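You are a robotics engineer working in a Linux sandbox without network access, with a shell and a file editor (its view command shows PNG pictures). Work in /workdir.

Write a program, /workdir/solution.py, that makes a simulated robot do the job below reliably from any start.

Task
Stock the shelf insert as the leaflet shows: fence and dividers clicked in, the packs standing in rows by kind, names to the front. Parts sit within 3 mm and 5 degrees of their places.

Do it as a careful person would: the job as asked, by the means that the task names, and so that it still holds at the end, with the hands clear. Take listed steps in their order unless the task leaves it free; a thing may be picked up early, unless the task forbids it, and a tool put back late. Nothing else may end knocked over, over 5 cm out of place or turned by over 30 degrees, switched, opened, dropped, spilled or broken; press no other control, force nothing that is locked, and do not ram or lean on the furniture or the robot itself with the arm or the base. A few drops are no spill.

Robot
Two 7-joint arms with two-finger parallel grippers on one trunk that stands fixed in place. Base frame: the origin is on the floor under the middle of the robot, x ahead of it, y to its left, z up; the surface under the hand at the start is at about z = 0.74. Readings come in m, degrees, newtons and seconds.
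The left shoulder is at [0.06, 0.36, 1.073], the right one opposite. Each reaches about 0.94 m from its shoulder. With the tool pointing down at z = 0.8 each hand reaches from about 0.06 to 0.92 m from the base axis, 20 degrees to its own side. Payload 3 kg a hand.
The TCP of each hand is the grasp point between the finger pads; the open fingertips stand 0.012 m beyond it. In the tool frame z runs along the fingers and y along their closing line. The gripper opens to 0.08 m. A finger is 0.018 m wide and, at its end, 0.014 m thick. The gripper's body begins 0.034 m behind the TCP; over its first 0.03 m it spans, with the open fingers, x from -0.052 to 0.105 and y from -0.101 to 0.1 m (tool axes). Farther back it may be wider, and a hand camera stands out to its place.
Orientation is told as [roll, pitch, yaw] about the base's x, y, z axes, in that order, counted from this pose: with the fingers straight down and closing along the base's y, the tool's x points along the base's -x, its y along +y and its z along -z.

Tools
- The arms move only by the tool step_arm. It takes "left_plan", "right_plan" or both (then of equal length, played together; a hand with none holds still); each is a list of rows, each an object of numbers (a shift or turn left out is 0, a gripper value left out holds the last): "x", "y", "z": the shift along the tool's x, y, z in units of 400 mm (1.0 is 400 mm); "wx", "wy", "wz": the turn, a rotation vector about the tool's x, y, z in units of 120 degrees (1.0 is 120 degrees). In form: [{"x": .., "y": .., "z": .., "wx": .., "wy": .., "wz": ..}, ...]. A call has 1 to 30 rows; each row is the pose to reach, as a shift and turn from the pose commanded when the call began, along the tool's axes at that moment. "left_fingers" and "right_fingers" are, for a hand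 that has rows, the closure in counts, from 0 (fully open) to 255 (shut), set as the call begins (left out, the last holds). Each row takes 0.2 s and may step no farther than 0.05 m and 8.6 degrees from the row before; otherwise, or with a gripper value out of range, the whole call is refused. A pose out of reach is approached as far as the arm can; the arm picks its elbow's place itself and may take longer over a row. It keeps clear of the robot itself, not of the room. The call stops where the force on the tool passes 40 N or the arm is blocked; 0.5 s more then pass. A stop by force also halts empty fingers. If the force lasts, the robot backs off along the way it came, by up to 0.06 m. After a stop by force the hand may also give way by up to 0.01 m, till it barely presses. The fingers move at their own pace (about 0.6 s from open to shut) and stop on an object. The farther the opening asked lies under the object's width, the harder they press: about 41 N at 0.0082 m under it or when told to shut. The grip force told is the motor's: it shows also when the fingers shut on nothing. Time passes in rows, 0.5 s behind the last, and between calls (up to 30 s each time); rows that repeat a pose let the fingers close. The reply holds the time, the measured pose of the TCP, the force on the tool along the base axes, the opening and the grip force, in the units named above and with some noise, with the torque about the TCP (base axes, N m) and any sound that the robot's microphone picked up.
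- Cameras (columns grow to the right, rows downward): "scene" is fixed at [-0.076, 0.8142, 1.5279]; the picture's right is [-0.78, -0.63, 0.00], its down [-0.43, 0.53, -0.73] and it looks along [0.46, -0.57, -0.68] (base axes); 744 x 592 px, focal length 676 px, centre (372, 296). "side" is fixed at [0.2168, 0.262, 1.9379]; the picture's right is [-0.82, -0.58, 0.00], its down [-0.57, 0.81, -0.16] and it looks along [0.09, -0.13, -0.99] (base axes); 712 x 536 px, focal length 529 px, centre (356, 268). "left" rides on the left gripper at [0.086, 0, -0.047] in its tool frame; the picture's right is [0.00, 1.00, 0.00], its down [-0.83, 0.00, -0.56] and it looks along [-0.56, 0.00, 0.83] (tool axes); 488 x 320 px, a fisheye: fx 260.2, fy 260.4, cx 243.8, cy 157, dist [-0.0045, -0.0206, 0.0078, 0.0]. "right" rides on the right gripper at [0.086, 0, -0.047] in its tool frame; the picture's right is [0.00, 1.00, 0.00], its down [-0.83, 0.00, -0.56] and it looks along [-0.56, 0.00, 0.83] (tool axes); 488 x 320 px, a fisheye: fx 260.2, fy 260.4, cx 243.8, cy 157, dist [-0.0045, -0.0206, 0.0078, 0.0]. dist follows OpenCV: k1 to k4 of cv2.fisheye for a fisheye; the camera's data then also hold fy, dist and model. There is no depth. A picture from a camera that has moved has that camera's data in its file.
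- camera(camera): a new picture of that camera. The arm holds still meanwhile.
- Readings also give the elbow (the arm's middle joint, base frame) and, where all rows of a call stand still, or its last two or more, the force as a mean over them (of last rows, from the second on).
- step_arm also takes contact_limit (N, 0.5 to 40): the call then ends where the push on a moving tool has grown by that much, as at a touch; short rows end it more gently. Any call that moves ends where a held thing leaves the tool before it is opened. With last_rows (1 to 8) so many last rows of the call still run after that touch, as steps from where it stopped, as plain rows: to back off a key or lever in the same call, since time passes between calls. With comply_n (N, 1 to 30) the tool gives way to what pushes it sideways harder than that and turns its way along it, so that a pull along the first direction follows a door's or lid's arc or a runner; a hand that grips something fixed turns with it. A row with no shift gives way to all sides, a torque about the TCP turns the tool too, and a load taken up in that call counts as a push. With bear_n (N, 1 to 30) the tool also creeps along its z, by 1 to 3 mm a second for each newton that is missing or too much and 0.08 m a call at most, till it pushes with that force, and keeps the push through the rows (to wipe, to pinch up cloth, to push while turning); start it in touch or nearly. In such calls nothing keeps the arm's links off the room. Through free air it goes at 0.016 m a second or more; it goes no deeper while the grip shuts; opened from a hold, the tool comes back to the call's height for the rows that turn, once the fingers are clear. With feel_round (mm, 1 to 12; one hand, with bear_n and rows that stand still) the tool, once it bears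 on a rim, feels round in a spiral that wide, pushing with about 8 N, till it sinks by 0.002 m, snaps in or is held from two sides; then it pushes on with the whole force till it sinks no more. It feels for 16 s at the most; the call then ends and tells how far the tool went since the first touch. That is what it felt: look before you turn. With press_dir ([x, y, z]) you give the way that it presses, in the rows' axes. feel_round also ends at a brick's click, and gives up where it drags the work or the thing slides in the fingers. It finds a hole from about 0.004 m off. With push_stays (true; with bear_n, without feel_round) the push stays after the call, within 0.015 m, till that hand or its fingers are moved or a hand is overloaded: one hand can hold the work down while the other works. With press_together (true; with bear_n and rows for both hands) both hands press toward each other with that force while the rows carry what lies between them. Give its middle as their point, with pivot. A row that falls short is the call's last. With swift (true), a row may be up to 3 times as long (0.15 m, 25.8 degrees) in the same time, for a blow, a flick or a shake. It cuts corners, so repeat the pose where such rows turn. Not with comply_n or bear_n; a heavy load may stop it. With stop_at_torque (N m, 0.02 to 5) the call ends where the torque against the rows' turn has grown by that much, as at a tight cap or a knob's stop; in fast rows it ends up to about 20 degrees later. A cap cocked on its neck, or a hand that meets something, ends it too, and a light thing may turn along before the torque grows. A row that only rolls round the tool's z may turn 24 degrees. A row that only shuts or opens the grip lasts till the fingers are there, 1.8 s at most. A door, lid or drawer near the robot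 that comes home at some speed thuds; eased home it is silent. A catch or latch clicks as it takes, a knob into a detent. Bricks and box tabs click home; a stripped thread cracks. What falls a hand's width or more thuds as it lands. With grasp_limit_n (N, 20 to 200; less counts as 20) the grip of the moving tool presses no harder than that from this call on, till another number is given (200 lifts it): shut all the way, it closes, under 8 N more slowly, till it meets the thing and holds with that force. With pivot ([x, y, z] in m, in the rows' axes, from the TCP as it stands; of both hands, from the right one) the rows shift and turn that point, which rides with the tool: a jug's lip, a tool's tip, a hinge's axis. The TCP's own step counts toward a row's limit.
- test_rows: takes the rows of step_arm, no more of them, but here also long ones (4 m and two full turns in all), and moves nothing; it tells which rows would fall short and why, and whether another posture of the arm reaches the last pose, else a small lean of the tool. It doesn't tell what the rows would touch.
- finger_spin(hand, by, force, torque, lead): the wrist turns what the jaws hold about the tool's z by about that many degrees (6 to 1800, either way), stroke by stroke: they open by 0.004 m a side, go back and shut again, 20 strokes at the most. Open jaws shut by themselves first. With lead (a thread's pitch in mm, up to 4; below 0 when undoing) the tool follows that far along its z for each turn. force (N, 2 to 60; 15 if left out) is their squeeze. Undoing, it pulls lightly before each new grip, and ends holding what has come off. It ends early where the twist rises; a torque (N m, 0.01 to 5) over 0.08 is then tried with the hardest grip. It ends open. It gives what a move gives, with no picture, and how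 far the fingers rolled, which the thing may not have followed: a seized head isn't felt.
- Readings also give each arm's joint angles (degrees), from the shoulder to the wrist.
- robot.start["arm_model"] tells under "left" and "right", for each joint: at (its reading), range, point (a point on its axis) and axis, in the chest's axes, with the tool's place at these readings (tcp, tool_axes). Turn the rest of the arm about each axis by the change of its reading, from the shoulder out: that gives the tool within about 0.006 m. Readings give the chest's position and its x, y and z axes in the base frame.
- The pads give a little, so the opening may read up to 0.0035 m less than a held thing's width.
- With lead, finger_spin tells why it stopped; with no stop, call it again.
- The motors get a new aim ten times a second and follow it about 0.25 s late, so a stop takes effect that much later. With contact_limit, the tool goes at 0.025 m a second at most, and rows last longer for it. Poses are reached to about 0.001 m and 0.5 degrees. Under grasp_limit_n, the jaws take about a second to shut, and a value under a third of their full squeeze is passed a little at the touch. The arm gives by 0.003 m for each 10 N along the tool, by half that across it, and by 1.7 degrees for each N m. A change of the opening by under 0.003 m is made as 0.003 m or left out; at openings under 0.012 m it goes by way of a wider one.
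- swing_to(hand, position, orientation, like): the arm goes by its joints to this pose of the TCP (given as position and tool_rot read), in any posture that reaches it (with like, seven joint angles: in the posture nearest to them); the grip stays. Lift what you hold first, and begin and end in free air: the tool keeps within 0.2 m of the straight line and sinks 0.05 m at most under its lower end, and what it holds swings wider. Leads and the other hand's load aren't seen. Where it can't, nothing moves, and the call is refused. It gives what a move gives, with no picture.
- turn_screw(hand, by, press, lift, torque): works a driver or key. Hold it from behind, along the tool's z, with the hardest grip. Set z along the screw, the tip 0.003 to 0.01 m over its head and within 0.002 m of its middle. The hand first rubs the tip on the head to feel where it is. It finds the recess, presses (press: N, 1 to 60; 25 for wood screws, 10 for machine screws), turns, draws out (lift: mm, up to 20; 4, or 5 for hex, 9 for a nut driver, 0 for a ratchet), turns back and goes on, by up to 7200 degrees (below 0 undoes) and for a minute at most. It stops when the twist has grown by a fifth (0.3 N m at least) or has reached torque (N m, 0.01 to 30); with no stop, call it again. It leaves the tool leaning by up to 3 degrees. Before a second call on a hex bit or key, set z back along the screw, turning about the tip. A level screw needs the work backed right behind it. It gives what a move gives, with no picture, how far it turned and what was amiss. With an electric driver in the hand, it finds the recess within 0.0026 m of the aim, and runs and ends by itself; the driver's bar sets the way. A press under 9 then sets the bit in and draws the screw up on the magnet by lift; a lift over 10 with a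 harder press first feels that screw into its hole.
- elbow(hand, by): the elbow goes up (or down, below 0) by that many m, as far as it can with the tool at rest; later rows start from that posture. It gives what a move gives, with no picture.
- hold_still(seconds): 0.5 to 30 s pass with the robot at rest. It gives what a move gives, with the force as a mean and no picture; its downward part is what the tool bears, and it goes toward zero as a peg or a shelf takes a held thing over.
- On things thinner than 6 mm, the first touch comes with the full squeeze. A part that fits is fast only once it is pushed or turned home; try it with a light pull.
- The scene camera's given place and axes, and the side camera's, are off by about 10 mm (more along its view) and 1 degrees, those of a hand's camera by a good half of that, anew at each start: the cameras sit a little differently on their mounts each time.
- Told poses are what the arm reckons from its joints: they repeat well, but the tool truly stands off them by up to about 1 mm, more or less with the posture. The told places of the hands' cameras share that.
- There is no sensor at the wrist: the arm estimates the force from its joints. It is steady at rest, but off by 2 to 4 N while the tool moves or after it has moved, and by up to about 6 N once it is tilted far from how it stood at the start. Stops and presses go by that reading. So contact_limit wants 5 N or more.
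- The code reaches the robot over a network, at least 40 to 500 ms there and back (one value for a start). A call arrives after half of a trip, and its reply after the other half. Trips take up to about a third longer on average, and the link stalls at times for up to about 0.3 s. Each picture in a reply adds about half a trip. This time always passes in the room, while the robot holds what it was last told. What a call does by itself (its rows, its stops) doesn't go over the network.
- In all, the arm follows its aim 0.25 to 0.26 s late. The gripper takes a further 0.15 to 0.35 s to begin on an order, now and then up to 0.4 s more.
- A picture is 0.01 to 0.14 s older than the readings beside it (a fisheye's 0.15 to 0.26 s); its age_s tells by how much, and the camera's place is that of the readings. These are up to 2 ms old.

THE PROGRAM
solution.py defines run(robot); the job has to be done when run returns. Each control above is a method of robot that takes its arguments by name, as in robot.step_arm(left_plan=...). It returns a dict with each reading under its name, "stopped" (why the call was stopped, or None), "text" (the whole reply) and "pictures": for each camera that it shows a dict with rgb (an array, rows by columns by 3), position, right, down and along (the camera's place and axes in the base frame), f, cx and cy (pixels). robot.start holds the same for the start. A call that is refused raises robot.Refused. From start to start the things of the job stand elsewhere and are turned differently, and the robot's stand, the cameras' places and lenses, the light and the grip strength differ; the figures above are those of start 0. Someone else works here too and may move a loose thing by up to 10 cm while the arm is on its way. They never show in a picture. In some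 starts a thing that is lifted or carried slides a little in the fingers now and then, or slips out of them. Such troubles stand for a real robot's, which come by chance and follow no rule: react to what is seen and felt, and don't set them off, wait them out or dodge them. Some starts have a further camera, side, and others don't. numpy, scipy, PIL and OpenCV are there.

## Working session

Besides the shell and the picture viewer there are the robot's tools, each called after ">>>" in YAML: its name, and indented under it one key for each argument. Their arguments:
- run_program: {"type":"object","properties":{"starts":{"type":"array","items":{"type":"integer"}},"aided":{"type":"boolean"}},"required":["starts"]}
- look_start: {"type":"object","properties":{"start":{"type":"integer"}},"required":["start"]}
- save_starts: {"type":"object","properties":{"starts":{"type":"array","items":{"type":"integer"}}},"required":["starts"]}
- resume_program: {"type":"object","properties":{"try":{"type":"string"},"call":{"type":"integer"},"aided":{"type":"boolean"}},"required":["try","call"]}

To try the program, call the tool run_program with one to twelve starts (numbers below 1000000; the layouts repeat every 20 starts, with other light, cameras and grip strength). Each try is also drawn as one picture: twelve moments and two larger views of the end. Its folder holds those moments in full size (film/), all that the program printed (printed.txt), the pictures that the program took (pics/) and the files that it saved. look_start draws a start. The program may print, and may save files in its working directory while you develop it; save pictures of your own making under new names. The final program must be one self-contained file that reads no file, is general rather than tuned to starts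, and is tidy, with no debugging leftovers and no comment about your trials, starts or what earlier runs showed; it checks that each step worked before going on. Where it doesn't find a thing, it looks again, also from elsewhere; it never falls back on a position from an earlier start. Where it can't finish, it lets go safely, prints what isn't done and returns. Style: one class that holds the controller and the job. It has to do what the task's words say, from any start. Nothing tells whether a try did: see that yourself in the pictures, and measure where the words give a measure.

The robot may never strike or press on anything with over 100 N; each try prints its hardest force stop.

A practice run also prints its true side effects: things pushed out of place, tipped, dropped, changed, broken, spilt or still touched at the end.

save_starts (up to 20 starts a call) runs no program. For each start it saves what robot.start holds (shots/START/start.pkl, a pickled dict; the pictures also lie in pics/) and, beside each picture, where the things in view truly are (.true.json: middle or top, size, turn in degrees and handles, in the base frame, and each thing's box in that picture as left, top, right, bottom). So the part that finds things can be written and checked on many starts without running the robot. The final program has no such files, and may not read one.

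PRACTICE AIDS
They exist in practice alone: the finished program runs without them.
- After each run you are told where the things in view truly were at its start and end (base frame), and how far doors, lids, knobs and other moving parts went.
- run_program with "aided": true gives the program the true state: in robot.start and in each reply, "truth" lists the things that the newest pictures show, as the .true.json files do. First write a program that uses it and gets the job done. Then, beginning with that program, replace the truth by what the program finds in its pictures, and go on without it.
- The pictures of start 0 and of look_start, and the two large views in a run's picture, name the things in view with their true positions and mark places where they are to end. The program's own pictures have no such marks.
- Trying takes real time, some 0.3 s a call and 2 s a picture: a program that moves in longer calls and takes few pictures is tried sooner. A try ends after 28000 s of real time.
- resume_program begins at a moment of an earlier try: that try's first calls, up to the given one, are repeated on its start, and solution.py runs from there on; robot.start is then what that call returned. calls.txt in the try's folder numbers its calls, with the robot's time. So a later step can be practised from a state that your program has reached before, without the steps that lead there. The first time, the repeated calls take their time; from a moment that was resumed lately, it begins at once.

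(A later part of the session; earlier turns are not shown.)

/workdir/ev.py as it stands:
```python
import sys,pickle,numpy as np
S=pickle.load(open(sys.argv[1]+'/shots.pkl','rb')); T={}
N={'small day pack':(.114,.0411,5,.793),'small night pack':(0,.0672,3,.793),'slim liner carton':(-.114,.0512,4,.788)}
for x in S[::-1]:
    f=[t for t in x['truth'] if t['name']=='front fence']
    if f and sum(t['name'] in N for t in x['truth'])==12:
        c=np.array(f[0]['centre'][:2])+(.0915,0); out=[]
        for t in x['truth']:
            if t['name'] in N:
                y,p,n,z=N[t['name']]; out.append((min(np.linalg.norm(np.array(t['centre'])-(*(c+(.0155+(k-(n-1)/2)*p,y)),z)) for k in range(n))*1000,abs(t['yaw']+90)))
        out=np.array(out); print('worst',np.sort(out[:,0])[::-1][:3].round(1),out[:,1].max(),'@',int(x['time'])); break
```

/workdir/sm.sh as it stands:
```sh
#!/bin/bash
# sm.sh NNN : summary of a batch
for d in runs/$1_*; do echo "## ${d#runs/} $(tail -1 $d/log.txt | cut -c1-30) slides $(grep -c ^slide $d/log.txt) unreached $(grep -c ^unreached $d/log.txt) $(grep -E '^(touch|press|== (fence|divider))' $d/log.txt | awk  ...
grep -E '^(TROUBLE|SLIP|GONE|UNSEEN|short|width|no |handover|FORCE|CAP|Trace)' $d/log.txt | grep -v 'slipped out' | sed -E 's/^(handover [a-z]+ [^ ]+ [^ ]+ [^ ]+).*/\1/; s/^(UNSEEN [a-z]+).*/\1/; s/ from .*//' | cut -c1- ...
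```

>>> run_program:
  starts: [1002,1007,5012,5013,5014,5015,5016,5017,5018,5019,5021,5026]
  aided: true

```text
start 1002: the program ran to its end; ended at 1227 s after 741 calls; force stops 0; side effects: none; picture: runs/026_start1002/film.png
truly, at the start (base frame, m): small day pack middle [0.324, 0.226, 0.779], turned 2.0 degrees; slim liner carton middle [0.62, 0.296, 0.774], turned -6.0 degrees; small night pack middle [0.34, 0.365, 0.779], turned -174.0 degrees; small day pack middle [0.577, 0.376, 0.779], turned -174.0 degrees; slim liner carton middle [0.313, 0.456, 0.774], turned -15.0 degrees; small day pack middle [0.488, 0.47, 0.779], turned -25.0 degrees; small night pack middle [0.312, -0.301, 0.779], turned 0.0 degrees; small day pack middle [0.459, -0.289, 0.779], turned 5.0 degrees; slim liner carton middle [0.336, -0.565, 0.774], turned 9.0 degrees; small day pack middle [0.542, -0.367, 0.779], turned 22.0 degrees; small night pack middle [0.391, -0.401, 0.779], turned -81.0 degrees; slim liner carton middle [0.491, -0.473, 0.774], turned 80.0 degrees; front fence middle [0.6, -0.019, 0.758], turned -89.0 degrees; lane divider middle [0.49, 0.229, 0.766], turned -95.0 degrees; lane divider middle [0.449, -0.209, 0.766], turned -92.0 degrees; shelf insert middle [0.434, 0.0, 0.761], turned -90.0 degrees
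truly, at the end (base frame, m): small day pack middle [0.368, 0.115, 0.793], turned -89.0 degrees; slim liner carton middle [0.424, -0.114, 0.788], turned -90.0 degrees; small night pack middle [0.449, 0.0, 0.793], turned -90.0 degrees; small day pack middle [0.408, 0.114, 0.793], turned -88.0 degrees; slim liner carton middle [0.313, 0.456, 0.774], turned -15.0 degrees; small day pack middle [0.452, 0.114, 0.793], turned -89.0 degrees; small night pack middle [0.383, 0.001, 0.793], turned -90.0 degrees; small day pack middle [0.491, 0.116, 0.793], turned -90.0 degrees; slim liner carton middle [0.475, -0.115, 0.788], turned -90.0 degrees; small day pack middle [0.532, 0.115, 0.793], turned -90.0 degrees; small night pack middle [0.518, 0.0, 0.793], turned -90.0 degrees; slim liner carton middle [0.373, -0.113, 0.788], turned -90.0 degrees; front fence middle [0.343, 0.0, 0.766], turned -90.0 degrees; lane divider middle [0.453, 0.057, 0.774], turned -90.0 degrees; lane divider middle [0.453, -0.057, 0.774], turned -90.0 degrees
liner: 3 of 4 in place; the rest is not done.

start 1007: the program ran to its end; ended at 1109 s after 692 calls; force stops 0; side effects: none; picture: runs/026_start1007/film.png
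truly, at the start (base frame, m): small day pack middle [0.411, 0.326, 0.779], turned 7.0 degrees; slim liner carton middle [0.603, 0.298, 0.774], turned -60.0 degrees; small night pack middle [0.323, 0.444, 0.779], turned 170.0 degrees; small day pack middle [0.572, 0.409, 0.779], turned -160.0 degrees; slim liner carton middle [0.376, 0.609, 0.774], turned -133.0 degrees; small day pack middle [0.556, 0.534, 0.779], turned 34.0 degrees; small night pack middle [0.346, -0.213, 0.779], turned 8.0 degrees; small day pack middle [0.507, -0.217, 0.779], turned 177.0 degrees; slim liner carton middle [0.504, -0.461, 0.774], turned -80.0 degrees; small day pack middle [0.467, -0.307, 0.779], turned 25.0 degrees; small night pack middle [0.36, -0.399, 0.779], turned 165.0 degrees; slim liner carton middle [0.634, -0.194, 0.774], turned -3.0 degrees; front fence middle [0.646, 0.052, 0.758], turned -85.0 degrees; lane divider middle [0.439, 0.273, 0.766], turned -91.0 degrees; lane divider middle [0.406, -0.155, 0.766], turned -90.0 degrees; shelf insert middle [0.434, 0.05, 0.761], turned -90.0 degrees
truly, at the end (base frame, m): small day pack middle [0.368, 0.165, 0.793], turned -89.0 degrees; slim liner carton middle [0.423, -0.064, 0.788], turned -90.0 degrees; small night pack middle [0.517, 0.049, 0.793], turned -89.0 degrees; small day pack middle [0.408, 0.164, 0.793], turned -90.0 degrees; slim liner carton middle [0.527, -0.064, 0.788], turned -90.0 degrees; small day pack middle [0.45, 0.164, 0.793], turned -90.0 degrees; small night pack middle [0.383, 0.05, 0.793], turned -90.0 degrees; small day pack middle [0.49, 0.165, 0.793], turned -91.0 degrees; slim liner carton middle [0.477, -0.064, 0.788], turned -90.0 degrees; small day pack middle [0.532, 0.165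, 0.793], turned -90.0 degrees; small night pack middle [0.448, 0.05, 0.793], turned -90.0 degrees; slim liner carton middle [0.374, -0.064, 0.788], turned -90.0 degrees; front fence middle [0.343, 0.05, 0.766], turned -90.0 degrees; lane divider middle [0.453, 0.107, 0.774], turned -90.0 degrees; lane divider middle [0.453, -0.007, 0.774], turned 90.0 degrees

start 5012: the program ran to its end; ended at 2251 s after 1162 calls; force stops 0; side effects: small day is still touched; picture: runs/026_start5012/film.png
truly, at the start (base frame, m): small day pack middle [0.353, 0.223, 0.779], turned 3.0 degrees; slim liner carton middle [0.483, 0.247, 0.774], turned 150.0 degrees; small night pack middle [0.362, 0.322, 0.779], turned 180.0 degrees; small day pack middle [0.61, 0.288, 0.779], turned 167.0 degrees; slim liner carton middle [0.489, 0.371, 0.774], turned 60.0 degrees; small day pack middle [0.62, 0.411, 0.779], turned 21.0 degrees; small night pack middle [0.323, -0.335, 0.779], turned 6.0 degrees; small day pack middle [0.524, -0.353, 0.779], turned -164.0 degrees; slim liner carton middle [0.38, -0.428, 0.774], turned 173.0 degrees; small day pack middle [0.519, -0.43, 0.779], turned -11.0 degrees; small night pack middle [0.452, -0.536, 0.779], turned 140.0 degrees; slim liner carton middle [0.592, -0.575, 0.774], turned -86.0 degrees; front fence middle [0.594, -0.034, 0.758], turned -86.0 degrees; lane divider middle [0.438, 0.166, 0.766], turned -95.0 degrees; lane divider middle [0.461, -0.273, 0.766], turned -89.0 degrees; shelf insert leaflet middle [0.791, -0.002, 0.873], turned -108.0 degrees
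truly, at the end (base frame, m): small day pack middle [0.35, 0.252, 0.757], turned 0.0 degrees; slim liner carton middle [0.726, -0.362, 0.774], turned 0.0 degrees; small night pack middle [0.362, 0.327, 0.779], turned 179.0 degrees; small day pack middle [0.376, 0.498, 1.155], turned -6.0 degrees; slim liner carton middle [0.489, 0.371, 0.774], turned 60.0 degrees; small day pack middle [0.366, 0.071, 0.793], turned -90.0 degrees; small night pack middle [0.323, -0.335, 0.779], turned 6.0 degrees; small day pack middle [0.474, 0.082, 0.781], turned -42.0 degrees; slim liner carton middle [0.38, -0.428, 0.774], turned 173.0 degrees; small day pack middle [0.592, -0.432, 0.757], turned -53.0 degrees; small night pack middle [0.452, -0.536, 0.779], turned 140.0 degrees; slim liner carton middle [0.592, -0.575, 0.774], turned -86.0 degrees; front fence middle [0.343, -0.05, 0.766], turned -90.0 degrees; lane divider middle [0.453, 0.007, 0.774], turned 90.0 degrees; lane divider middle [0.453, -0.107, 0.774], turned 90.0 degrees
day: 1 of 5 in place; the rest is not done.
night: 0 of 3 in place; the rest is not done.
liner: 0 of 4 in place; the rest is not done.

start 5013: the program ran to its end; ended at 2858 s after 1544 calls; force stops 0; side effects: none; picture: runs/026_start5013/film.png
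truly, at the start (base frame, m): small day pack middle [0.386, 0.224, 0.779], turned -3.0 degrees; slim liner carton middle [0.321, -0.012, 0.774], turned -90.0 degrees; small night pack middle [0.397, 0.307, 0.779], turned 6.0 degrees; small day pack middle [0.566, 0.328, 0.779], turned 175.0 degrees; slim liner carton middle [0.386, 0.415, 0.774], turned 91.0 degrees; small day pack middle [0.689, 0.292, 0.779], turned 11.0 degrees; small night pack middle [0.395, -0.326, 0.779], turned 1.0 degrees; small day pack middle [0.546, -0.347, 0.779], turned -177.0 degrees; slim liner carton middle [0.485, -0.432, 0.774], turned -156.0 degrees; small day pack middle [0.621, -0.436, 0.779], turned -13.0 degrees; small night pack middle [0.416, -0.546, 0.779], turned -158.0 degrees; slim liner carton middle [0.637, -0.58, 0.774], turned -82.0 degrees; front fence middle [0.661, -0.091, 0.758], turned -86.0 degrees; lane divider middle [0.488, 0.173, 0.766], turned -87.0 degrees; lane divider middle [0.51, -0.269, 0.766], turned -88.0 degrees; shelf insert middle [0.484, -0.05, 0.761], turned -90.0 degrees
truly, at the end (base frame, m): small day pack middle [0.542, 0.065, 0.793], turned -89.0 degrees; slim liner carton middle [0.424, -0.163, 0.788], turned -90.0 degrees; small night pack middle [0.5, -0.049, 0.793], turned -90.0 degrees; small day pack middle [0.418, 0.065, 0.793], turned -90.0 degrees; slim liner carton middle [0.577, -0.165, 0.788], turned -90.0 degrees; small day pack middle [0.583, 0.063, 0.793], turned -89.0 degrees; small night pack middle [0.432, -0.05, 0.793], turned -89.0 degrees; small day pack middle [0.458, 0.064, 0.793], turned -89.0 degrees; slim liner carton middle [0.475, -0.164, 0.788], turned -90.0 degrees; small day pack middle [0.5,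 0.065, 0.793], turned -89.0 degrees; small night pack middle [0.569, -0.05, 0.793], turned -89.0 degrees; slim liner carton middle [0.525, -0.164, 0.788], turned -90.0 degrees; front fence middle [0.393, -0.05, 0.766], turned -90.0 degrees; lane divider middle [0.503, 0.007, 0.774], turned 90.0 degrees; lane divider middle [0.503, -0.107, 0.774], turned -90.0 degrees

start 5014: the program ran to its end; ended at 1298 s after 609 calls; force stops 0; side effects: none; picture: runs/026_start5014/film.png
truly, at the start (base frame, m): small day pack middle [0.333, 0.248, 0.779], turned -174.0 degrees; slim liner carton middle [0.605, 0.293, 0.774], turned 0.0 degrees; small night pack middle [0.37, 0.397, 0.779], turned 21.0 degrees; small day pack middle [0.461, 0.293, 0.779], turned 166.0 degrees; slim liner carton middle [0.349, 0.579, 0.774], turned -140.0 degrees; small day pack middle [0.613, 0.42, 0.779], turned 20.0 degrees; small night pack middle [0.345, -0.284, 0.779], turned -176.0 degrees; small day pack middle [0.479, -0.283, 0.779], turned -172.0 degrees; slim liner carton middle [0.626, -0.396, 0.774], turned -13.0 degrees; small day pack middle [0.487, -0.371, 0.779], turned -10.0 degrees; small night pack middle [0.34, -0.456, 0.779], turned 168.0 degrees; slim liner carton middle [0.489, -0.507, 0.774], turned -154.0 degrees; front fence middle [0.595, -0.08, 0.758], turned -89.0 degrees; lane divider middle [0.503, 0.205, 0.766], turned -91.0 degrees; lane divider middle [0.469, -0.212, 0.766], turned -91.0 degrees; shelf insert leaflet middle [0.751, -0.068, 0.873], turned -87.0 degrees
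truly, at the end (base frame, m): small day pack middle [0.366, 0.114, 0.793], turned -89.0 degrees; slim liner carton middle [0.605, 0.293, 0.774], turned 0.0 degrees; small night pack middle [0.37, 0.397, 0.779], turned 21.0 degrees; small day pack middle [0.408, 0.114, 0.793], turned -89.0 degrees; slim liner carton middle [0.349, 0.579, 0.774], turned -140.0 degrees; small day pack middle [0.449, 0.114, 0.793], turned -89.0 degrees; small night pack middle [0.345, -0.284, 0.779], turned -176.0 degrees; small day pack middle [0.421, -0.01, 0.771], turned -177.0 degrees; slim liner carton middle [0.626, -0.396, 0.774], turned -13.0 degrees; small day pack middle [0.487, -0.371, 0.779], turned -10.0 degrees; small night pack middle [0.34, -0.456, 0.779], turned 168.0 degrees; slim liner carton middle [0.489, -0.507, 0.774], turned -154.0 degrees; front fence middle [0.343, -0.001, 0.766], turned -90.0 degrees; lane divider middle [0.453, 0.057, 0.774], turned -90.0 degrees; lane divider middle [0.453, -0.057, 0.774], turned -90.0 degrees
day: 3 of 5 in place; the rest is not done.
night: 0 of 3 in place; the rest is not done.
liner: 0 of 4 in place; the rest is not done.

start 5015: the program ran to its end; ended at 1632 s after 998 calls; force stops 3, the hardest at 40 N; side effects: none; picture: runs/026_start5015/film.png
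truly, at the start (base frame, m): small day pack middle [0.399, 0.269, 0.779], turned 10.0 degrees; slim liner carton middle [0.593, 0.281, 0.774], turned -180.0 degrees; small night pack middle [0.399, 0.367, 0.779], turned 171.0 degrees; small day pack middle [0.554, 0.37, 0.779], turned -153.0 degrees; slim liner carton middle [0.42, 0.491, 0.774], turned 118.0 degrees; small day pack middle [0.6, 0.482, 0.779], turned -22.0 degrees; small night pack middle [0.372, -0.263, 0.779], turned -24.0 degrees; small day pack middle [0.577, -0.305, 0.779], turned 179.0 degrees; slim liner carton middle [0.399, -0.351, 0.774], turned -175.0 degrees; small day pack middle [0.605, -0.395, 0.779], turned -168.0 degrees; small night pack middle [0.389, -0.474, 0.779], turned -166.0 degrees; slim liner carton middle [0.53, -0.492, 0.774], turned 128.0 degrees; front fence middle [0.641, 0.041, 0.758], turned -92.0 degrees; lane divider middle [0.474, 0.205, 0.766], turned -88.0 degrees; lane divider middle [0.561, -0.217, 0.766], turned -79.0 degrees; shelf insert leaflet middle [0.858, 0.068, 0.873], turned -102.0 degrees
truly, at the end (base frame, m): small day pack middle [0.418, 0.115, 0.793], turned -91.0 degrees; slim liner carton middle [0.593, 0.281, 0.774], turned 180.0 degrees; small night pack middle [0.399, 0.367, 0.779], turned 171.0 degrees; small day pack middle [0.458, 0.113, 0.793], turned -91.0 degrees; slim liner carton middle [0.42, 0.491, 0.774], turned 118.0 degrees; small day pack middle [0.598, 0.518, 0.757], turned 39.0 degrees; small night pack middle [0.372, -0.263, 0.779], turned -24.0 degrees; small day pack middle [0.5, 0.115, 0.793], turned -90.0 degrees; slim liner carton middle [0.399, -0.351, 0.774], turned -175.0 degrees; small day pack middle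 [0.542, 0.114, 0.793], turned -89.0 degrees; small night pack middle [0.389, -0.474, 0.779], turned -166.0 degrees; slim liner carton middle [0.53, -0.492, 0.774], turned 128.0 degrees; front fence middle [0.393, 0.0, 0.766], turned -90.0 degrees; lane divider middle [0.503, 0.057, 0.774], turned -90.0 degrees; lane divider middle [0.503, -0.057, 0.774], turned -90.0 degrees
day: 4 of 5 in place; the rest is not done.
night: 0 of 3 in place; the rest is not done.
liner: 0 of 4 in place; the rest is not done.

start 5016: the program ran to its end; ended at 1824 s after 1083 calls; force stops 0; side effects: none; picture: runs/026_start5016/film.png
truly, at the start (base frame, m): small day pack middle [0.498, 0.196, 0.779], turned -5.0 degrees; slim liner carton middle [0.729, 0.168, 0.774], turned 8.0 degrees; small night pack middle [0.479, 0.27, 0.779], turned 7.0 degrees; small day pack middle [0.612, 0.226, 0.779], turned 179.0 degrees; slim liner carton middle [0.478, 0.452, 0.774], turned -34.0 degrees; small day pack middle [0.722, 0.383, 0.779], turned -18.0 degrees; small night pack middle [0.511, -0.381, 0.779], turned 0.0 degrees; small day pack middle [0.768, -0.352, 0.779], turned -150.0 degrees; slim liner carton middle [0.474, -0.475, 0.774], turned -150.0 degrees; small day pack middle [0.707, -0.445, 0.779], turned 17.0 degrees; small night pack middle [0.596, -0.606, 0.779], turned 167.0 degrees; slim liner carton middle [0.767, -0.604, 0.774], turned -19.0 degrees; front fence middle [0.775, -0.085, 0.758], turned -102.0 degrees; lane divider middle [0.552, 0.126, 0.766], turned -91.0 degrees; lane divider middle [0.587, -0.312, 0.766], turned -90.0 degrees; shelf insert middle [0.584, -0.1, 0.761], turned -90.0 degrees
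truly, at the end (base frame, m): small day pack middle [0.518, 0.015, 0.793], turned -89.0 degrees; slim liner carton middle [0.574, -0.213, 0.788], turned -90.0 degrees; small night pack middle [0.666, -0.1, 0.793], turned -90.0 degrees; small day pack middle [0.56, 0.014, 0.793], turned -89.0 degrees; slim liner carton middle [0.676, -0.215, 0.788], turned -90.0 degrees; small day pack middle [0.6, 0.015, 0.793], turned -89.0 degrees; small night pack middle [0.533, -0.1, 0.793], turned -90.0 degrees; small day pack middle [0.641, 0.015, 0.793], turned -90.0 degrees; slim liner carton middle [0.523, -0.214, 0.788], turned -90.0 degrees; small day pack middle [0.683, 0.014, 0.793], turned -90.0 degrees; small night pack middle [0.599, -0.101, 0.793], turned -90.0 degrees; slim liner carton middle [0.625, -0.215, 0.788], turned -90.0 degrees; front fence middle [0.493, -0.1, 0.766], turned -90.0 degrees; lane divider middle [0.603, -0.043, 0.774], turned -90.0 degrees; lane divider middle [0.603, -0.157, 0.774], turned -90.0 degrees

start 5017: the program ran to its end; ended at 2354 s after 1389 calls; force stops 0; side effects: none; picture: runs/026_start5017/film.png
truly, at the start (base frame, m): small day pack middle [0.389, 0.283, 0.779], turned -19.0 degrees; slim liner carton middle [0.59, 0.277, 0.774], turned 7.0 degrees; small night pack middle [0.419, 0.412, 0.779], turned 161.0 degrees; small day pack middle [0.606, 0.376, 0.779], turned 167.0 degrees; slim liner carton middle [0.468, 0.548, 0.774], turned 131.0 degrees; small day pack middle [0.625, 0.474, 0.779], turned 11.0 degrees; small night pack middle [0.377, -0.293, 0.779], turned 0.0 degrees; small day pack middle [0.569, -0.306, 0.779], turned -180.0 degrees; slim liner carton middle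 [0.41, -0.377, 0.774], turned 176.0 degrees; small day pack middle [0.61, -0.404, 0.779], turned 20.0 degrees; small night pack middle [0.385, -0.484, 0.779], turned 139.0 degrees; slim liner carton middle [0.623, -0.523, 0.774], turned -82.0 degrees; front fence middle [0.689, -0.063, 0.758], turned -95.0 degrees; lane divider middle [0.495, 0.214, 0.766], turned -91.0 degrees; lane divider middle [0.515, -0.217, 0.766], turned -86.0 degrees; shelf insert middle [0.484, 0.0, 0.761], turned -90.0 degrees
truly, at the end (base frame, m): small day pack middle [0.419, 0.115, 0.793], turned -89.0 degrees; slim liner carton middle [0.474, -0.114, 0.788], turned -90.0 degrees; small night pack middle [0.499, 0.0, 0.793], turned -90.0 degrees; small day pack middle [0.458, 0.115, 0.793], turned -89.0 degrees; slim liner carton middle [0.576, -0.115, 0.788], turned -90.0 degrees; small day pack middle [0.501, 0.113, 0.793], turned -89.0 degrees; small night pack middle [0.432, 0.0, 0.793], turned -91.0 degrees; small day pack middle [0.54, 0.114, 0.793], turned -89.0 degrees; slim liner carton middle [0.423, -0.114, 0.788], turned -90.0 degrees; small day pack middle [0.583, 0.114, 0.793], turned -90.0 degrees; small night pack middle [0.568, 0.0, 0.793], turned -90.0 degrees; slim liner carton middle [0.524, -0.115, 0.788], turned -90.0 degrees; front fence middle [0.393, 0.0, 0.766], turned -90.0 degrees; lane divider middle [0.503, 0.057, 0.774], turned -90.0 degrees; lane divider middle [0.503, -0.057, 0.774], turned -90.0 degrees

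start 5018: the program ran to its end; ended at 2671 s after 1515 calls; force stops 0; side effects: none; picture: runs/026_start5018/film.png
truly, at the start (base frame, m): small day pack middle [0.498, 0.399, 0.779], turned 10.0 degrees; slim liner carton middle [0.599, 0.669, 0.774], turned 43.0 degrees; small night pack middle [0.527, 0.487, 0.779], turned 159.0 degrees; small day pack middle [0.709, 0.459, 0.779], turned -165.0 degrees; slim liner carton middle [0.469, 0.6, 0.774], turned -166.0 degrees; small day pack middle [0.758, 0.54, 0.779], turned 12.0 degrees; small night pack middle [0.471, -0.189, 0.779], turned 0.0 degrees; small day pack middle [0.617, -0.19, 0.779], turned -178.0 degrees; slim liner carton middle [0.585, -0.262, 0.774], turned -180.0 degrees; small day pack middle [0.744, -0.236, 0.779], turned -15.0 degrees; small night pack middle [0.541, -0.346, 0.779], turned 176.0 degrees; slim liner carton middle [0.677, -0.421, 0.774], turned -140.0 degrees; front fence middle [0.754, 0.142, 0.758], turned -86.0 degrees; lane divider middle [0.58, 0.333, 0.766], turned -93.0 degrees; lane divider middle [0.608, -0.119, 0.766], turned -100.0 degrees; shelf insert middle [0.585, 0.1, 0.761], turned -90.0 degrees
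truly, at the end (base frame, m): small day pack middle [0.683, 0.215, 0.793], turned -90.0 degrees; slim liner carton middle [0.678, -0.014, 0.788], turned -90.0 degrees; small night pack middle [0.6, 0.101, 0.793], turned -90.0 degrees; small day pack middle [0.518, 0.213, 0.793], turned -89.0 degrees; slim liner carton middle [0.625, -0.013, 0.788], turned -90.0 degrees; small day pack middle [0.641, 0.216, 0.793], turned -88.0 degrees; small night pack middle [0.534, 0.099, 0.793], turned -91.0 degrees; small day pack middle [0.559, 0.214, 0.793], turned -90.0 degrees; slim liner carton middle [0.524, -0.014, 0.788], turned -91.0 degrees; small day pack middle [0.6, 0.214, 0.793], turned -89.0 degrees; small night pack middle [0.668, 0.101, 0.793], turned -90.0 degrees; slim liner carton middle [0.574, -0.014, 0.788], turned -90.0 degrees; front fence middle [0.493, 0.1, 0.766], turned -90.0 degrees; lane divider middle [0.603, 0.157, 0.774], turned -90.0 degrees; lane divider middle [0.603, 0.043, 0.774], turned -90.0 degrees

start 5019: the program ran to its end; ended at 2656 s after 1431 calls; force stops 0; side effects: none; picture: runs/026_start5019/film.png
truly, at the start (base frame, m): small day pack middle [0.434, 0.29, 0.779], turned 0.0 degrees; slim liner carton middle [0.633, 0.282, 0.774], turned 6.0 degrees; small night pack middle [0.442, 0.386, 0.779], turned 178.0 degrees; small day pack middle [0.58, 0.362, 0.779], turned 171.0 degrees; slim liner carton middle [0.585, 0.51, 0.774], turned -53.0 degrees; small day pack middle [0.712, 0.43, 0.779], turned -22.0 degrees; small night pack middle [0.429, -0.286, 0.779], turned 147.0 degrees; small day pack middle [0.607, -0.275, 0.779], turned -168.0 degrees; slim liner carton middle [0.452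, -0.521, 0.774], turned 107.0 degrees; small day pack middle [0.589, -0.4, 0.779], turned 1.0 degrees; small night pack middle [0.579, -0.502, 0.779], turned 163.0 degrees; slim liner carton middle [0.743, -0.261, 0.774], turned 35.0 degrees; front fence middle [0.712, -0.011, 0.758], turned -85.0 degrees; lane divider middle [0.573, 0.223, 0.766], turned -86.0 degrees; lane divider middle [0.544, -0.208, 0.766], turned -90.0 degrees; shelf insert middle [0.534, 0.0, 0.761], turned -90.0 degrees
truly, at the end (base frame, m): small day pack middle [0.467, 0.115, 0.793], turned -89.0 degrees; slim liner carton middle [0.523, -0.114, 0.788], turned -90.0 degrees; small night pack middle [0.617, 0.0, 0.793], turned -89.0 degrees; small day pack middle [0.508, 0.113, 0.793], turned -89.0 degrees; slim liner carton middle [0.627, -0.113, 0.788], turned -90.0 degrees; small day pack middle [0.551, 0.114, 0.793], turned -88.0 degrees; small night pack middle [0.483, 0.001, 0.793], turned -89.0 degrees; small day pack middle [0.591, 0.113, 0.793], turned -89.0 degrees; slim liner carton middle [0.577, -0.115, 0.788], turned -90.0 degrees; small day pack middle [0.632, 0.114, 0.793], turned -88.0 degrees; small night pack middle [0.549, 0.0, 0.793], turned -90.0 degrees; slim liner carton middle [0.472, -0.115, 0.788], turned -90.0 degrees; front fence middle [0.443, 0.0, 0.766], turned -90.0 degrees; lane divider middle [0.553, 0.057, 0.774], turned -90.0 degrees; lane divider middle [0.553, -0.057, 0.774], turned -90.0 degrees

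start 5021: the program ran to its end; ended at 2812 s after 1500 calls; force stops 0; side effects: none; picture: runs/026_start5021/film.png
truly, at the start (base frame, m): small day pack middle [0.506, 0.269, 0.779], turned -16.0 degrees; slim liner carton middle [0.793, 0.225, 0.774], turned 110.0 degrees; small night pack middle [0.483, 0.361, 0.779], turned 175.0 degrees; small day pack middle [0.693, 0.357, 0.779], turned -179.0 degrees; slim liner carton middle [0.413, 0.519, 0.774], turned -38.0 degrees; small day pack middle [0.541, 0.49, 0.779], turned -27.0 degrees; small night pack middle [0.493, -0.286, 0.779], turned 5.0 degrees; small day pack middle [0.611, -0.293, 0.779], turned -174.0 degrees; slim liner carton middle [0.461, -0.365, 0.774], turned -179.0 degrees; small day pack middle [0.582, -0.383, 0.779], turned -167.0 degrees; small night pack middle [0.506, -0.476, 0.779], turned -145.0 degrees; slim liner carton middle [0.735, -0.267, 0.774], turned -44.0 degrees; front fence middle [0.707, -0.002, 0.758], turned -82.0 degrees; lane divider middle [0.487, 0.205, 0.766], turned -92.0 degrees; lane divider middle [0.533, -0.212, 0.766], turned -96.0 degrees; shelf insert middle [0.534, 0.0, 0.761], turned -90.0 degrees
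truly, at the end (base frame, m): small day pack middle [0.468, 0.113, 0.793], turned -90.0 degrees; slim liner carton middle [0.574, -0.114, 0.788], turned -90.0 degrees; small night pack middle [0.55, 0.001, 0.793], turned -90.0 degrees; small day pack middle [0.51, 0.114, 0.793], turned -90.0 degrees; slim liner carton middle [0.626, -0.114, 0.788], turned -90.0 degrees; small day pack middle [0.591, 0.115, 0.793], turned -89.0 degrees; small night pack middle [0.482, 0.0, 0.793], turned -90.0 degrees; small day pack middle [0.55, 0.113, 0.793], turned -90.0 degrees; slim liner carton middle [0.474, -0.114, 0.788], turned -90.0 degrees; small day pack middle [0.633, 0.113, 0.793], turned -90.0 degrees; small night pack middle [0.617, -0.001, 0.793], turned -90.0 degrees; slim liner carton middle [0.524, -0.114, 0.788], turned -90.0 degrees; front fence middle [0.443, 0.0, 0.766], turned -90.0 degrees; lane divider middle [0.553, 0.057, 0.774], turned -90.0 degrees; lane divider middle [0.553, -0.057, 0.774], turned -90.0 degrees

start 5026: the program ran to its end; ended at 2028 s after 1209 calls; force stops 0; side effects: none; picture: runs/026_start5026/film.png
truly, at the start (base frame, m): small day pack middle [0.464, 0.383, 0.779], turned 162.0 degrees; slim liner carton middle [0.619, 0.38, 0.774], turned 2.0 degrees; small night pack middle [0.402, 0.5, 0.779], turned 163.0 degrees; small day pack middle [0.534, 0.468, 0.779], turned -170.0 degrees; slim liner carton middle [0.464, 0.636, 0.774], turned -28.0 degrees; small day pack middle [0.617, 0.556, 0.779], turned -168.0 degrees; small night pack middle [0.365, -0.22, 0.779], turned -7.0 degrees; small day pack middle [0.532, -0.191, 0.779], turned -177.0 degrees; slim liner carton middle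 [0.588, -0.275, 0.774], turned -3.0 degrees; small day pack middle [0.699, -0.182, 0.779], turned -4.0 degrees; small night pack middle [0.45, -0.371, 0.779], turned 59.0 degrees; slim liner carton middle [0.589, -0.438, 0.774], turned -76.0 degrees; front fence middle [0.658, 0.03, 0.758], turned -86.0 degrees; lane divider middle [0.501, 0.305, 0.766], turned -94.0 degrees; lane divider middle [0.493, -0.124, 0.766], turned -91.0 degrees; shelf insert middle [0.485, 0.1, 0.761], turned -90.0 degrees
truly, at the end (base frame, m): small day pack middle [0.419, 0.212, 0.793], turned -90.0 degrees; slim liner carton middle [0.475, -0.013, 0.788], turned -91.0 degrees; small night pack middle [0.433, 0.099, 0.793], turned -90.0 degrees; small day pack middle [0.46, 0.215, 0.793], turned -89.0 degrees; slim liner carton middle [0.527, -0.014, 0.788], turned -90.0 degrees; small day pack middle [0.501, 0.213, 0.793], turned -89.0 degrees; small night pack middle [0.568, 0.1, 0.793], turned -89.0 degrees; small day pack middle [0.542, 0.213, 0.793], turned -89.0 degrees; slim liner carton middle [0.424, -0.014, 0.788], turned -90.0 degrees; small day pack middle [0.583, 0.213, 0.793], turned -89.0 degrees; small night pack middle [0.5, 0.101, 0.793], turned -90.0 degrees; slim liner carton middle [0.577, -0.015, 0.788], turned -90.0 degrees; front fence middle [0.393, 0.1, 0.766], turned -90.0 degrees; lane divider middle [0.503, 0.157, 0.774], turned -90.0 degrees; lane divider middle [0.503, 0.043, 0.774], turned -90.0 degrees
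```

```bash
cd /workdir; grep -nE "^(SHORT|TROUBLE|==|plan|no |unreach|FORCE)" runs/026_start1002/log.txt | tail -42 | cut -c1-260; echo; grep -E "^(SHORT|TROUBLE)" runs/026_start1007/log.txt | cut -c1-260
```

```text
179:== liner [0.335 -0.565 0.774] 1000 pic 132
181:plan right 0.54 0 0.045 0.015 [0 0 0.031] [0 0 -1] [(-0.208 -0 -0.978) (0.489 -0.114 0.822)]
188:== liner [0.311 0.457 0.774] 1044 pic 135
190:plan left 0.97 0 0.045 0.01 [0.012 0 0.036] [0 0 -1] [(-0.174 -0 -0.985) (0.538 -0.126 0.827)]
192:SHORT left 1061 3 (pick enclose feel move) (0.3251 0.4533 0.8227) (36.5 -10.5 -70.3 173.7 -44 14 -5) : row 2 (row 2: the arm would meet the robot's body; short by 0.012 m and 0.0 de
193:TROUBLE the left arm fell short 1061 pic 137
196:== liner [0.311 0.456 0.774] 1068 pic 137
198:plan left 1.06 0 0.045 0.01 [0.012 0 0.036] [0 0 -1] [(-0.174 -0 -0.985) (0.538 -0.126 0.827)]
200:SHORT left 1079 3 (pick enclose feel move) (0.3251 0.4534 0.8233) (36.1 -10.8 -70.2 173.7 -45.7 14.2 -4) : row 2 (row 2: the arm would meet the robot's body; short by 0.014 m and 0.0 de
201:TROUBLE the left arm fell short 1079 pic 139
204:== liner [0.311 0.456 0.774] 1086 pic 139
206:plan left 1.5 0 0.045 0.01 [0.012 0 0.036] [0 0 -1] [(-0.174 -0 -0.985) (0.538 -0.126 0.827)]
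208:SHORT left 1097 3 (pick enclose feel move) (0.3249 0.4534 0.8202) (38.5 -9.2 -72.1 173.8 -43.9 12.6 -4.7) : row 2 (row 2: the arm would meet the robot's body; short by 0.01 m and 0.0 deg
209:TROUBLE the left arm fell short 1097 pic 141
212:== liner [0.311 0.456 0.774] 1104 pic 141
214:plan left 1.53 0 0.045 0.01 [0.012 0 0.036] [0 0 -1] [(-0.174 -0 -0.985) (0.538 -0.126 0.827)]
216:SHORT left 1114 3 (pick enclose feel move) (0.3247 0.4531 0.8339) (32.6 -16.5 -68.5 173.5 -51.2 19.8 -0.4) : row 1 (row 1: the arm would meet the robot's body; short by 0.006 m and 0.0 de
217:TROUBLE the left arm fell short 1114 pic 143
220:== liner [0.31 0.456 0.774] 1121 pic 143
222:plan left 1.84 0 0.045 0.01 [0.012 0 0.036] [0 0 -1] [(-0.174 -0 -0.985) (0.538 -0.126 0.827)]
224:SHORT left 1132 3 (pick enclose feel move) (0.3248 0.453 0.8277) (33.6 -12.7 -68.5 173.8 -47.8 15.9 -2.6) : row 2 (row 2: the arm would meet the robot's body; short by 0.018 m and 0.0 de
225:TROUBLE the left arm fell short 1132 pic 145
228:== liner [0.311 0.456 0.774] 1139 pic 145
230:plan left 1.36 0 0.045 0.01 [0.012 0 0.036] [0 0 -1] [(-0.174 -0 -0.985) (0.538 -0.126 0.827)]
232:SHORT left 1150 3 (pick enclose feel move) (0.3249 0.4534 0.8246) (35.9 -11.5 -70.5 173.7 -46.8 14.7 -3.4) : row 2 (row 2: the arm would meet the robot's body; short by 0.015 m and 0.0 de
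233:TROUBLE the left arm fell short 1150 pic 147
236:== liner [0.311 0.456 0.774] 1156 pic 147
238:plan left 1.45 0 0.045 0.01 [0.012 0 0.036] [0 0 -1] [(-0.174 -0 -0.985) (0.538 -0.126 0.827)]
240:SHORT left 1168 3 (pick enclose feel move) (0.3246 0.4536 0.8271) (34.9 -13.1 -70.2 173.6 -48.8 16.2 -2) : row 2 (row 2: the arm would meet the robot's body; short by 0.017 m and 0.0 de
241:TROUBLE the left arm fell short 1168 pic 149
244:== liner [0.311 0.457 0.774] 1174 pic 149
246:plan left 2.18 0 0.045 0.01 [0.012 0 0.036] [0 0 -1] [(-0.174 -0 -0.985) (0.538 -0.126 0.827)]
248:SHORT left 1186 3 (pick enclose feel move) (0.3247 0.4533 0.8249) (34.9 -11.4 -69.5 173.8 -46.5 14.6 -3.4) : row 2 (row 2: the arm would meet the robot's body; short by 0.015 m and 0.0 de
249:TROUBLE the left arm fell short 1186 pic 151
252:== liner [0.311 0.456 0.774] 1192 pic 151
254:plan left 1.63 0 0.045 0.01 [0.012 0 0.036] [0 0 -1] [(-0.174 -0 -0.985) (0.538 -0.126 0.827)]
256:SHORT left 1204 3 (pick enclose feel move) (0.3253 0.4534 0.8282) (35 -13.6 -70.1 173.4 -48.8 17 -2.1) : row 2 (row 2: the arm would meet the robot's body; short by 0.019 m and 0.0 de
257:TROUBLE the left arm fell short 1204 pic 153
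260:== liner [0.311 0.456 0.774] 1210 pic 153
262:plan left 1.74 0 0.045 0.01 [0.012 0 0.036] [0 0 -1] [(-0.174 -0 -0.985) (0.538 -0.126 0.827)]
264:SHORT left 1221 3 (pick enclose feel move) (0.3246 0.4534 0.8214) (36.7 -9.7 -70.5 173.9 -44.4 12.9 -4.5) : row 2 (row 2: the arm would meet the robot's body; short by 0.011 m and 0.0 de
265:TROUBLE the left arm fell short 1221 pic 155

SHORT left 633.9 14 (advance stock pick travel) (0.3392 0.4665 0.8854) (-147.5 40.8 110.3 169 -56.3 45.5 -150.1) : row 10 (row 10: the arm would meet the robot's body; short by 0.005 m and 3.0 
TROUBLE the left arm fell short 633.9 pic 105
```

```bash
cd /workdir; grep -h "^SHORT" runs/026_start5*/log.txt | cut -c1-240; ./sm.sh 026 70 | cut -c1-700
```

```text
SHORT left 742.8 12 (advance advance stock hand_over) (0.4895 0.0398 0.9744) (-51.5 -98.8 93 153.6 158.9 85.7 -208.7) : row 7 (row 7: joint 2, 7 at its end (1 is at the shoulder); short by 0.003 m a
SHORT right 1876 7 (put2 put feel move) (0.5515 -0.4022 0.8423) (-120.1 -42 125.7 154.6 2.6 -32.6 -129.5) : row 6 (row 6: joint 6 at its end (1 is at the shoulder); short by 0.019 m and 
SHORT left 1089 15 (advance advance stock hand_over) (0.536 0.0387 1.033) (-44.5 27.1 76.2 148.9 -5.6 -32.8 -176.6) : row 6 (row 6: joint 6 at its end (1 is at the shoulder); short by 0.004 m and 
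SHORT right 966.9 4 (recover attempt withdraw move) (0.5967 0.2024 0.9301) (39.9 70.6 17.4 26.2 -9.1 91.2 -42.4) : row 1 (row 1: the arm is stretched; short by 0.016 m and 0.0 degrees) right jo
## 026_start1002 end 1227 155 99.79 slides 4 unreached 8  |f 12.9! |d 1.8! |d 20.0 19.7 1.6! worst [573.3   2.    2. ] 75.0 @ 1218
TROUBLE the left arm fell short 1061 pic 137;TROUBLE the left arm fell short 1079 pic 139;TROUBLE the left arm fell short 1097 pic 141;TROUBLE the left arm fell short 1114 pic 143;TROUBLE the left arm fell short 1132 pic 145;TROUBLE the left arm fell short 1150 pic 147;TROUBLE the left arm fell short 1168 pic 149;TROUBLE the left arm fell short 1186 pic 151;TROUBLE the left arm fell short 1204 pic 153;TROUBLE the left arm fell short 1221 pic 155
## 026_start1007 end 1109 161 99.91 slides 3 unreached 0  |f 9.2! |d 2.0! |d 1.4! worst [2.  1.5 1.4] 1.0 @ 1095
TROUBLE the left arm fell short 633.9 pic 105
## 026_start5012 end 2251 268 557.8 slides 0 unreached 9  |f |f 0.9! |d |d |d -1.5! |d |d |d |d |d 1.3! worst [535.4 500.9 486.2] 269.0 @ 2244
SLIP fence [0.59 -0.034 0.868];UNSEEN divider;SLIP divider [0.437 0.165 0.873];TROUBLE dropped 410.6 pic 63;no plan True 0;no plan False 0;no plan True 0;no plan False 0;no handover 0;no plan False 2424;no plan True 0;no plan False 0;no plan True 0;no plan False 0;handover left 5.51 0 0.006;TROUBLE the left arm fell short 742.8 pic 106;no plan True 0;no plan False 0;no plan True 0;no plan False 0;handover left 6.07 0 0.006;SLIP divider [0.526 0.004 1.044];no plan True 0;no plan False 0;no plan True 0;no plan False 0;handover left 5.5 0 0.006;no plan True 0;no plan False 0;no plan True 0;no plan False 0;handover right 4.1 0 0.034;width 0;TROUBLE the fingers did not take the day 1181 pic 155;S
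## 026_start5013 end 2858 355 496 slides 10 unreached 4  |f 1.3! |d 1.1! |d 9.4! worst [1.8 1.3 1.3] 1.0 @ 2848
TROUBLE dropped 496.2 pic 86;TROUBLE dropped 658.5 pic 108;no plan True 0;no plan False 3168;no plan True 0;no plan False 3168;handover left 7.43 0 0.079;short 0 [-0 -0.0001 -0.008] (-1.4 -1.3 1.7) (0.04 0.09 -0.25);no plan True 0;no plan False 0;no plan True 0;no plan False 0;handover left 4.21 0 0.034;TROUBLE the left arm fell short 1089 pic 139;no plan True 0;no plan False 0;no plan True 0;no plan False 0;handover left 5.09 0 0.034;TROUBLE dropped 1220 pic 147;no plan True 18;no plan False 2664;no plan True 18;no plan False 2664;handover left 5.21 0 0.079;TROUBLE dropped 1521 pic 179;no plan True 0;no plan False 888;no plan True 0;no plan False 888;no handover 0;no plan False 16368;no pla
## 026_start5014 end 1298 156 805 slides 2 unreached 0  |f 3.9! |d 1.3! |d 17.6! worst [694.6 484.2 457.2] 258.0 @ 1286
TROUBLE dropped 664.1 pic 103;no plan True 0;no plan False 4752;no plan True 0;no plan False 4752;no handover 0;no plan False 20736;TROUBLE there is no way to take the day 810.7 pic 124;no plan True 0;no plan False 4752;no plan True 0;no plan False 4752;no handover 0;no plan False 20736;TROUBLE there is no way to take the day 872.6 pic 128;no plan True 0;no plan False 4752;no plan True 0;no plan False 4752;no handover 0;no plan False 20736;TROUBLE there is no way to take the day 933 pic 132;no plan True 0;no plan False 4752;no plan True 0;no plan False 4752;no handover 0;no plan False 20736;TROUBLE there is no way to take the day 992.5 pic 136;no plan True 0;no plan False 4752;no plan True 0
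## 026_start5015 end 1632 182 217.8 slides 2 unreached 0  |f |f 1.1! |d 1.7! |d 16.2! worst [605.2 476.2 405.9] 270.0 @ 1596
TROUBLE dropped 171.2 pic 33;TROUBLE dropped 630.9 pic 106;TROUBLE dropped 764.3 pic 117;no plan True 0;no plan False 2376;no plan True 0;no plan False 2376;handover left 5.12 0 0.079;short 0 [-0.0003 0.0001 -0.0209] (0.6 1.1 0.9) (-0.1 -0.02 0.19);short 0.0008 [-0.0002 -0.001 -0.0212] (1.5 -1.2 1) (0.22 -0.09 0.09);short -0.0008 [0.0001 0.0002 -0.0209] (-0.1 0 2) (-0.13 -0.06 0.21);short 0.0016 [-0.001 -0.0005 -0.021] (0.8 0.1 1.4) (0.09 -0.04 -0.14);short -0.0016 [0.0014 0.0011 -0.0211] (1.3 -0.4 -1) (0.14 -0.17 0);short 0.0024 [-0.002 -0.002 -0.0208] (1.5 0 1.2) (0.24 -0.06 0.06);short -0.0024 [0.0016 0.0024 -0.0209] (-0.4 -1.1 -3.1) (0.32 -0.28 0.0;width 0.0796;TROUBLE the fingers did no
## 026_start5016 end 1824 255 407.6 slides 4 unreached 9  |f 14.4! |d 1.3! |d 1.6! worst [1.4 1.3 1.2] 1.0 @ 1814
TROUBLE dropped 661.4 pic 106;UNSEEN night;TROUBLE something is not where it was 772.8 pic 125;TROUBLE dropped 816.7 pic 130;TROUBLE dropped 925.2 pic 150;no plan True 18;no plan True 0;no plan False 2448;no plan True 0;no plan False 2448;handover left 5.17 0 0.079;TROUBLE dropped 1423 pic 206;no plan True 30
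## 026_start5017 end 2354 323 233.6 slides 10 unreached 0  |f |f -2.0- -2.1- 2.4- -1.4- 2.0- 1.9- 1.6- |f |f -0.9! |d 1.4! |d |d 1.7! worst [1.9 1.6 1.4] 1.0 @ 2336
TROUBLE dropped 158.3 pic 33;UNSEEN fence;TROUBLE the fence does not click in 324.4 pic 54;TROUBLE dropped 332.3 pic 54;TROUBLE the fence has moved 454.1 pic 74;TROUBLE dropped 673.4 pic 113;TROUBLE dropped 1256 pic 174;no plan True 18;TROUBLE dropped 1434 pic 197;no plan True 36
## 026_start5018 end 2671 313 497.6 slides 6 unreached 49  |f 2.1! |d 8.6! |d 18.4 17.8! worst [2.  1.6 1.3] 2.0 @ 2653
TROUBLE dropped 433.9 pic 86;TROUBLE dropped 599.4 pic 110;no plan True 0;no plan False 864;no plan True 0;no plan False 864;no handover 676;TROUBLE the day has moved 749.5 pic 132;no plan True 0;no plan False 4176;no plan True 0;no plan False 4176;no handover 364;TROUBLE the day has moved 808.7 pic 137;no plan True 0;no plan False 4176;no plan True 0;no plan False 4176;no handover 260;TROUBLE the day has moved 867.1 pic 142;no plan True 0;no plan False 432;no plan True 0;no plan False 432;no handover 728;TROUBLE the day has moved 925.9 pic 147;no plan True 0;no plan False 432;no plan True 0;no plan False 432;no handover 676;TROUBLE the day has moved 985.6 pic 152;no plan True 0;no plan Fals
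## 026_start5019 end 2656 338 486.6 slides 13 unreached 1  |f |f 9.9! |d 0.9! |d |d |d |d 8.2! worst [1.7 1.6 1.4] 2.0 @ 2640
TROUBLE dropped 168.3 pic 33;TROUBLE dropped 498.4 pic 89;no plan True 0;no plan False 0;no plan True 0;no plan False 0;no handover 0;no plan False 2232;no plan True 0;no plan False 0;no plan True 0;no plan False 0;handover right 5.76 0 0.006;TROUBLE dropped 1109 pic 158;no plan True 30;SLIP night [0.576 -0.195 0.909];TROUBLE dropped 1615 pic 223;no plan True 180;no plan True 180;no plan False 23616;no plan True 180;no plan False 23616;no plan True 180
## 026_start5021 end 2811 339 322.7 slides 12 unreached 2  |f 0.6! |d 13.8! |d 3.0! worst [1.6 1.3 1.1] 1.0 @ 2793
TROUBLE dropped 545.5 pic 92;TROUBLE dropped 733.2 pic 114;GONE day [0.569 -0.128 0.771] (0.13 0.9 0.27 0.32 False 0.63);TROUBLE something is not where it was 831.7 pic 132;no plan True 0;no plan False 2616;no plan True 0;no plan False 2616;handover right 6.04 0 0.079;TROUBLE dropped 1066 pic 156;no plan True 0;no plan False 3552;no plan True 0;no plan False 3552;no handover 312;no plan True 0;no plan False 3744;no plan True 0;no plan False 3744;no handover 208;no plan True 0;no plan False 3744;no plan True 0;no plan False 3744;no handover 4160;TROUBLE dropped 1292 pic 172;no plan True 0;no plan False 3432;no plan True 0;no plan False 3432;no handover 3848;no plan True 0;no plan False 1896;n
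## 026_start5026 end 2028 276 181.9 slides 11 unreached 0  |f |f |f 8.5- 8.5- 7.2! |d 7.7! |d 1.3! worst [2.3 1.5 1.4] 1.0 @ 2007
TROUBLE dropped 167.6 pic 33;TROUBLE dropped 279.4 pic 53;TROUBLE dropped 966 pic 150;TROUBLE the right arm fell short 966.9 pic 150;TROUBLE dropped 1140 pic 175;no plan True 0;no plan False 2784;no plan True 0;no plan False 2784;handover left 5.59 0 0.079;TROUBLE dropped 1703 pic 226
```

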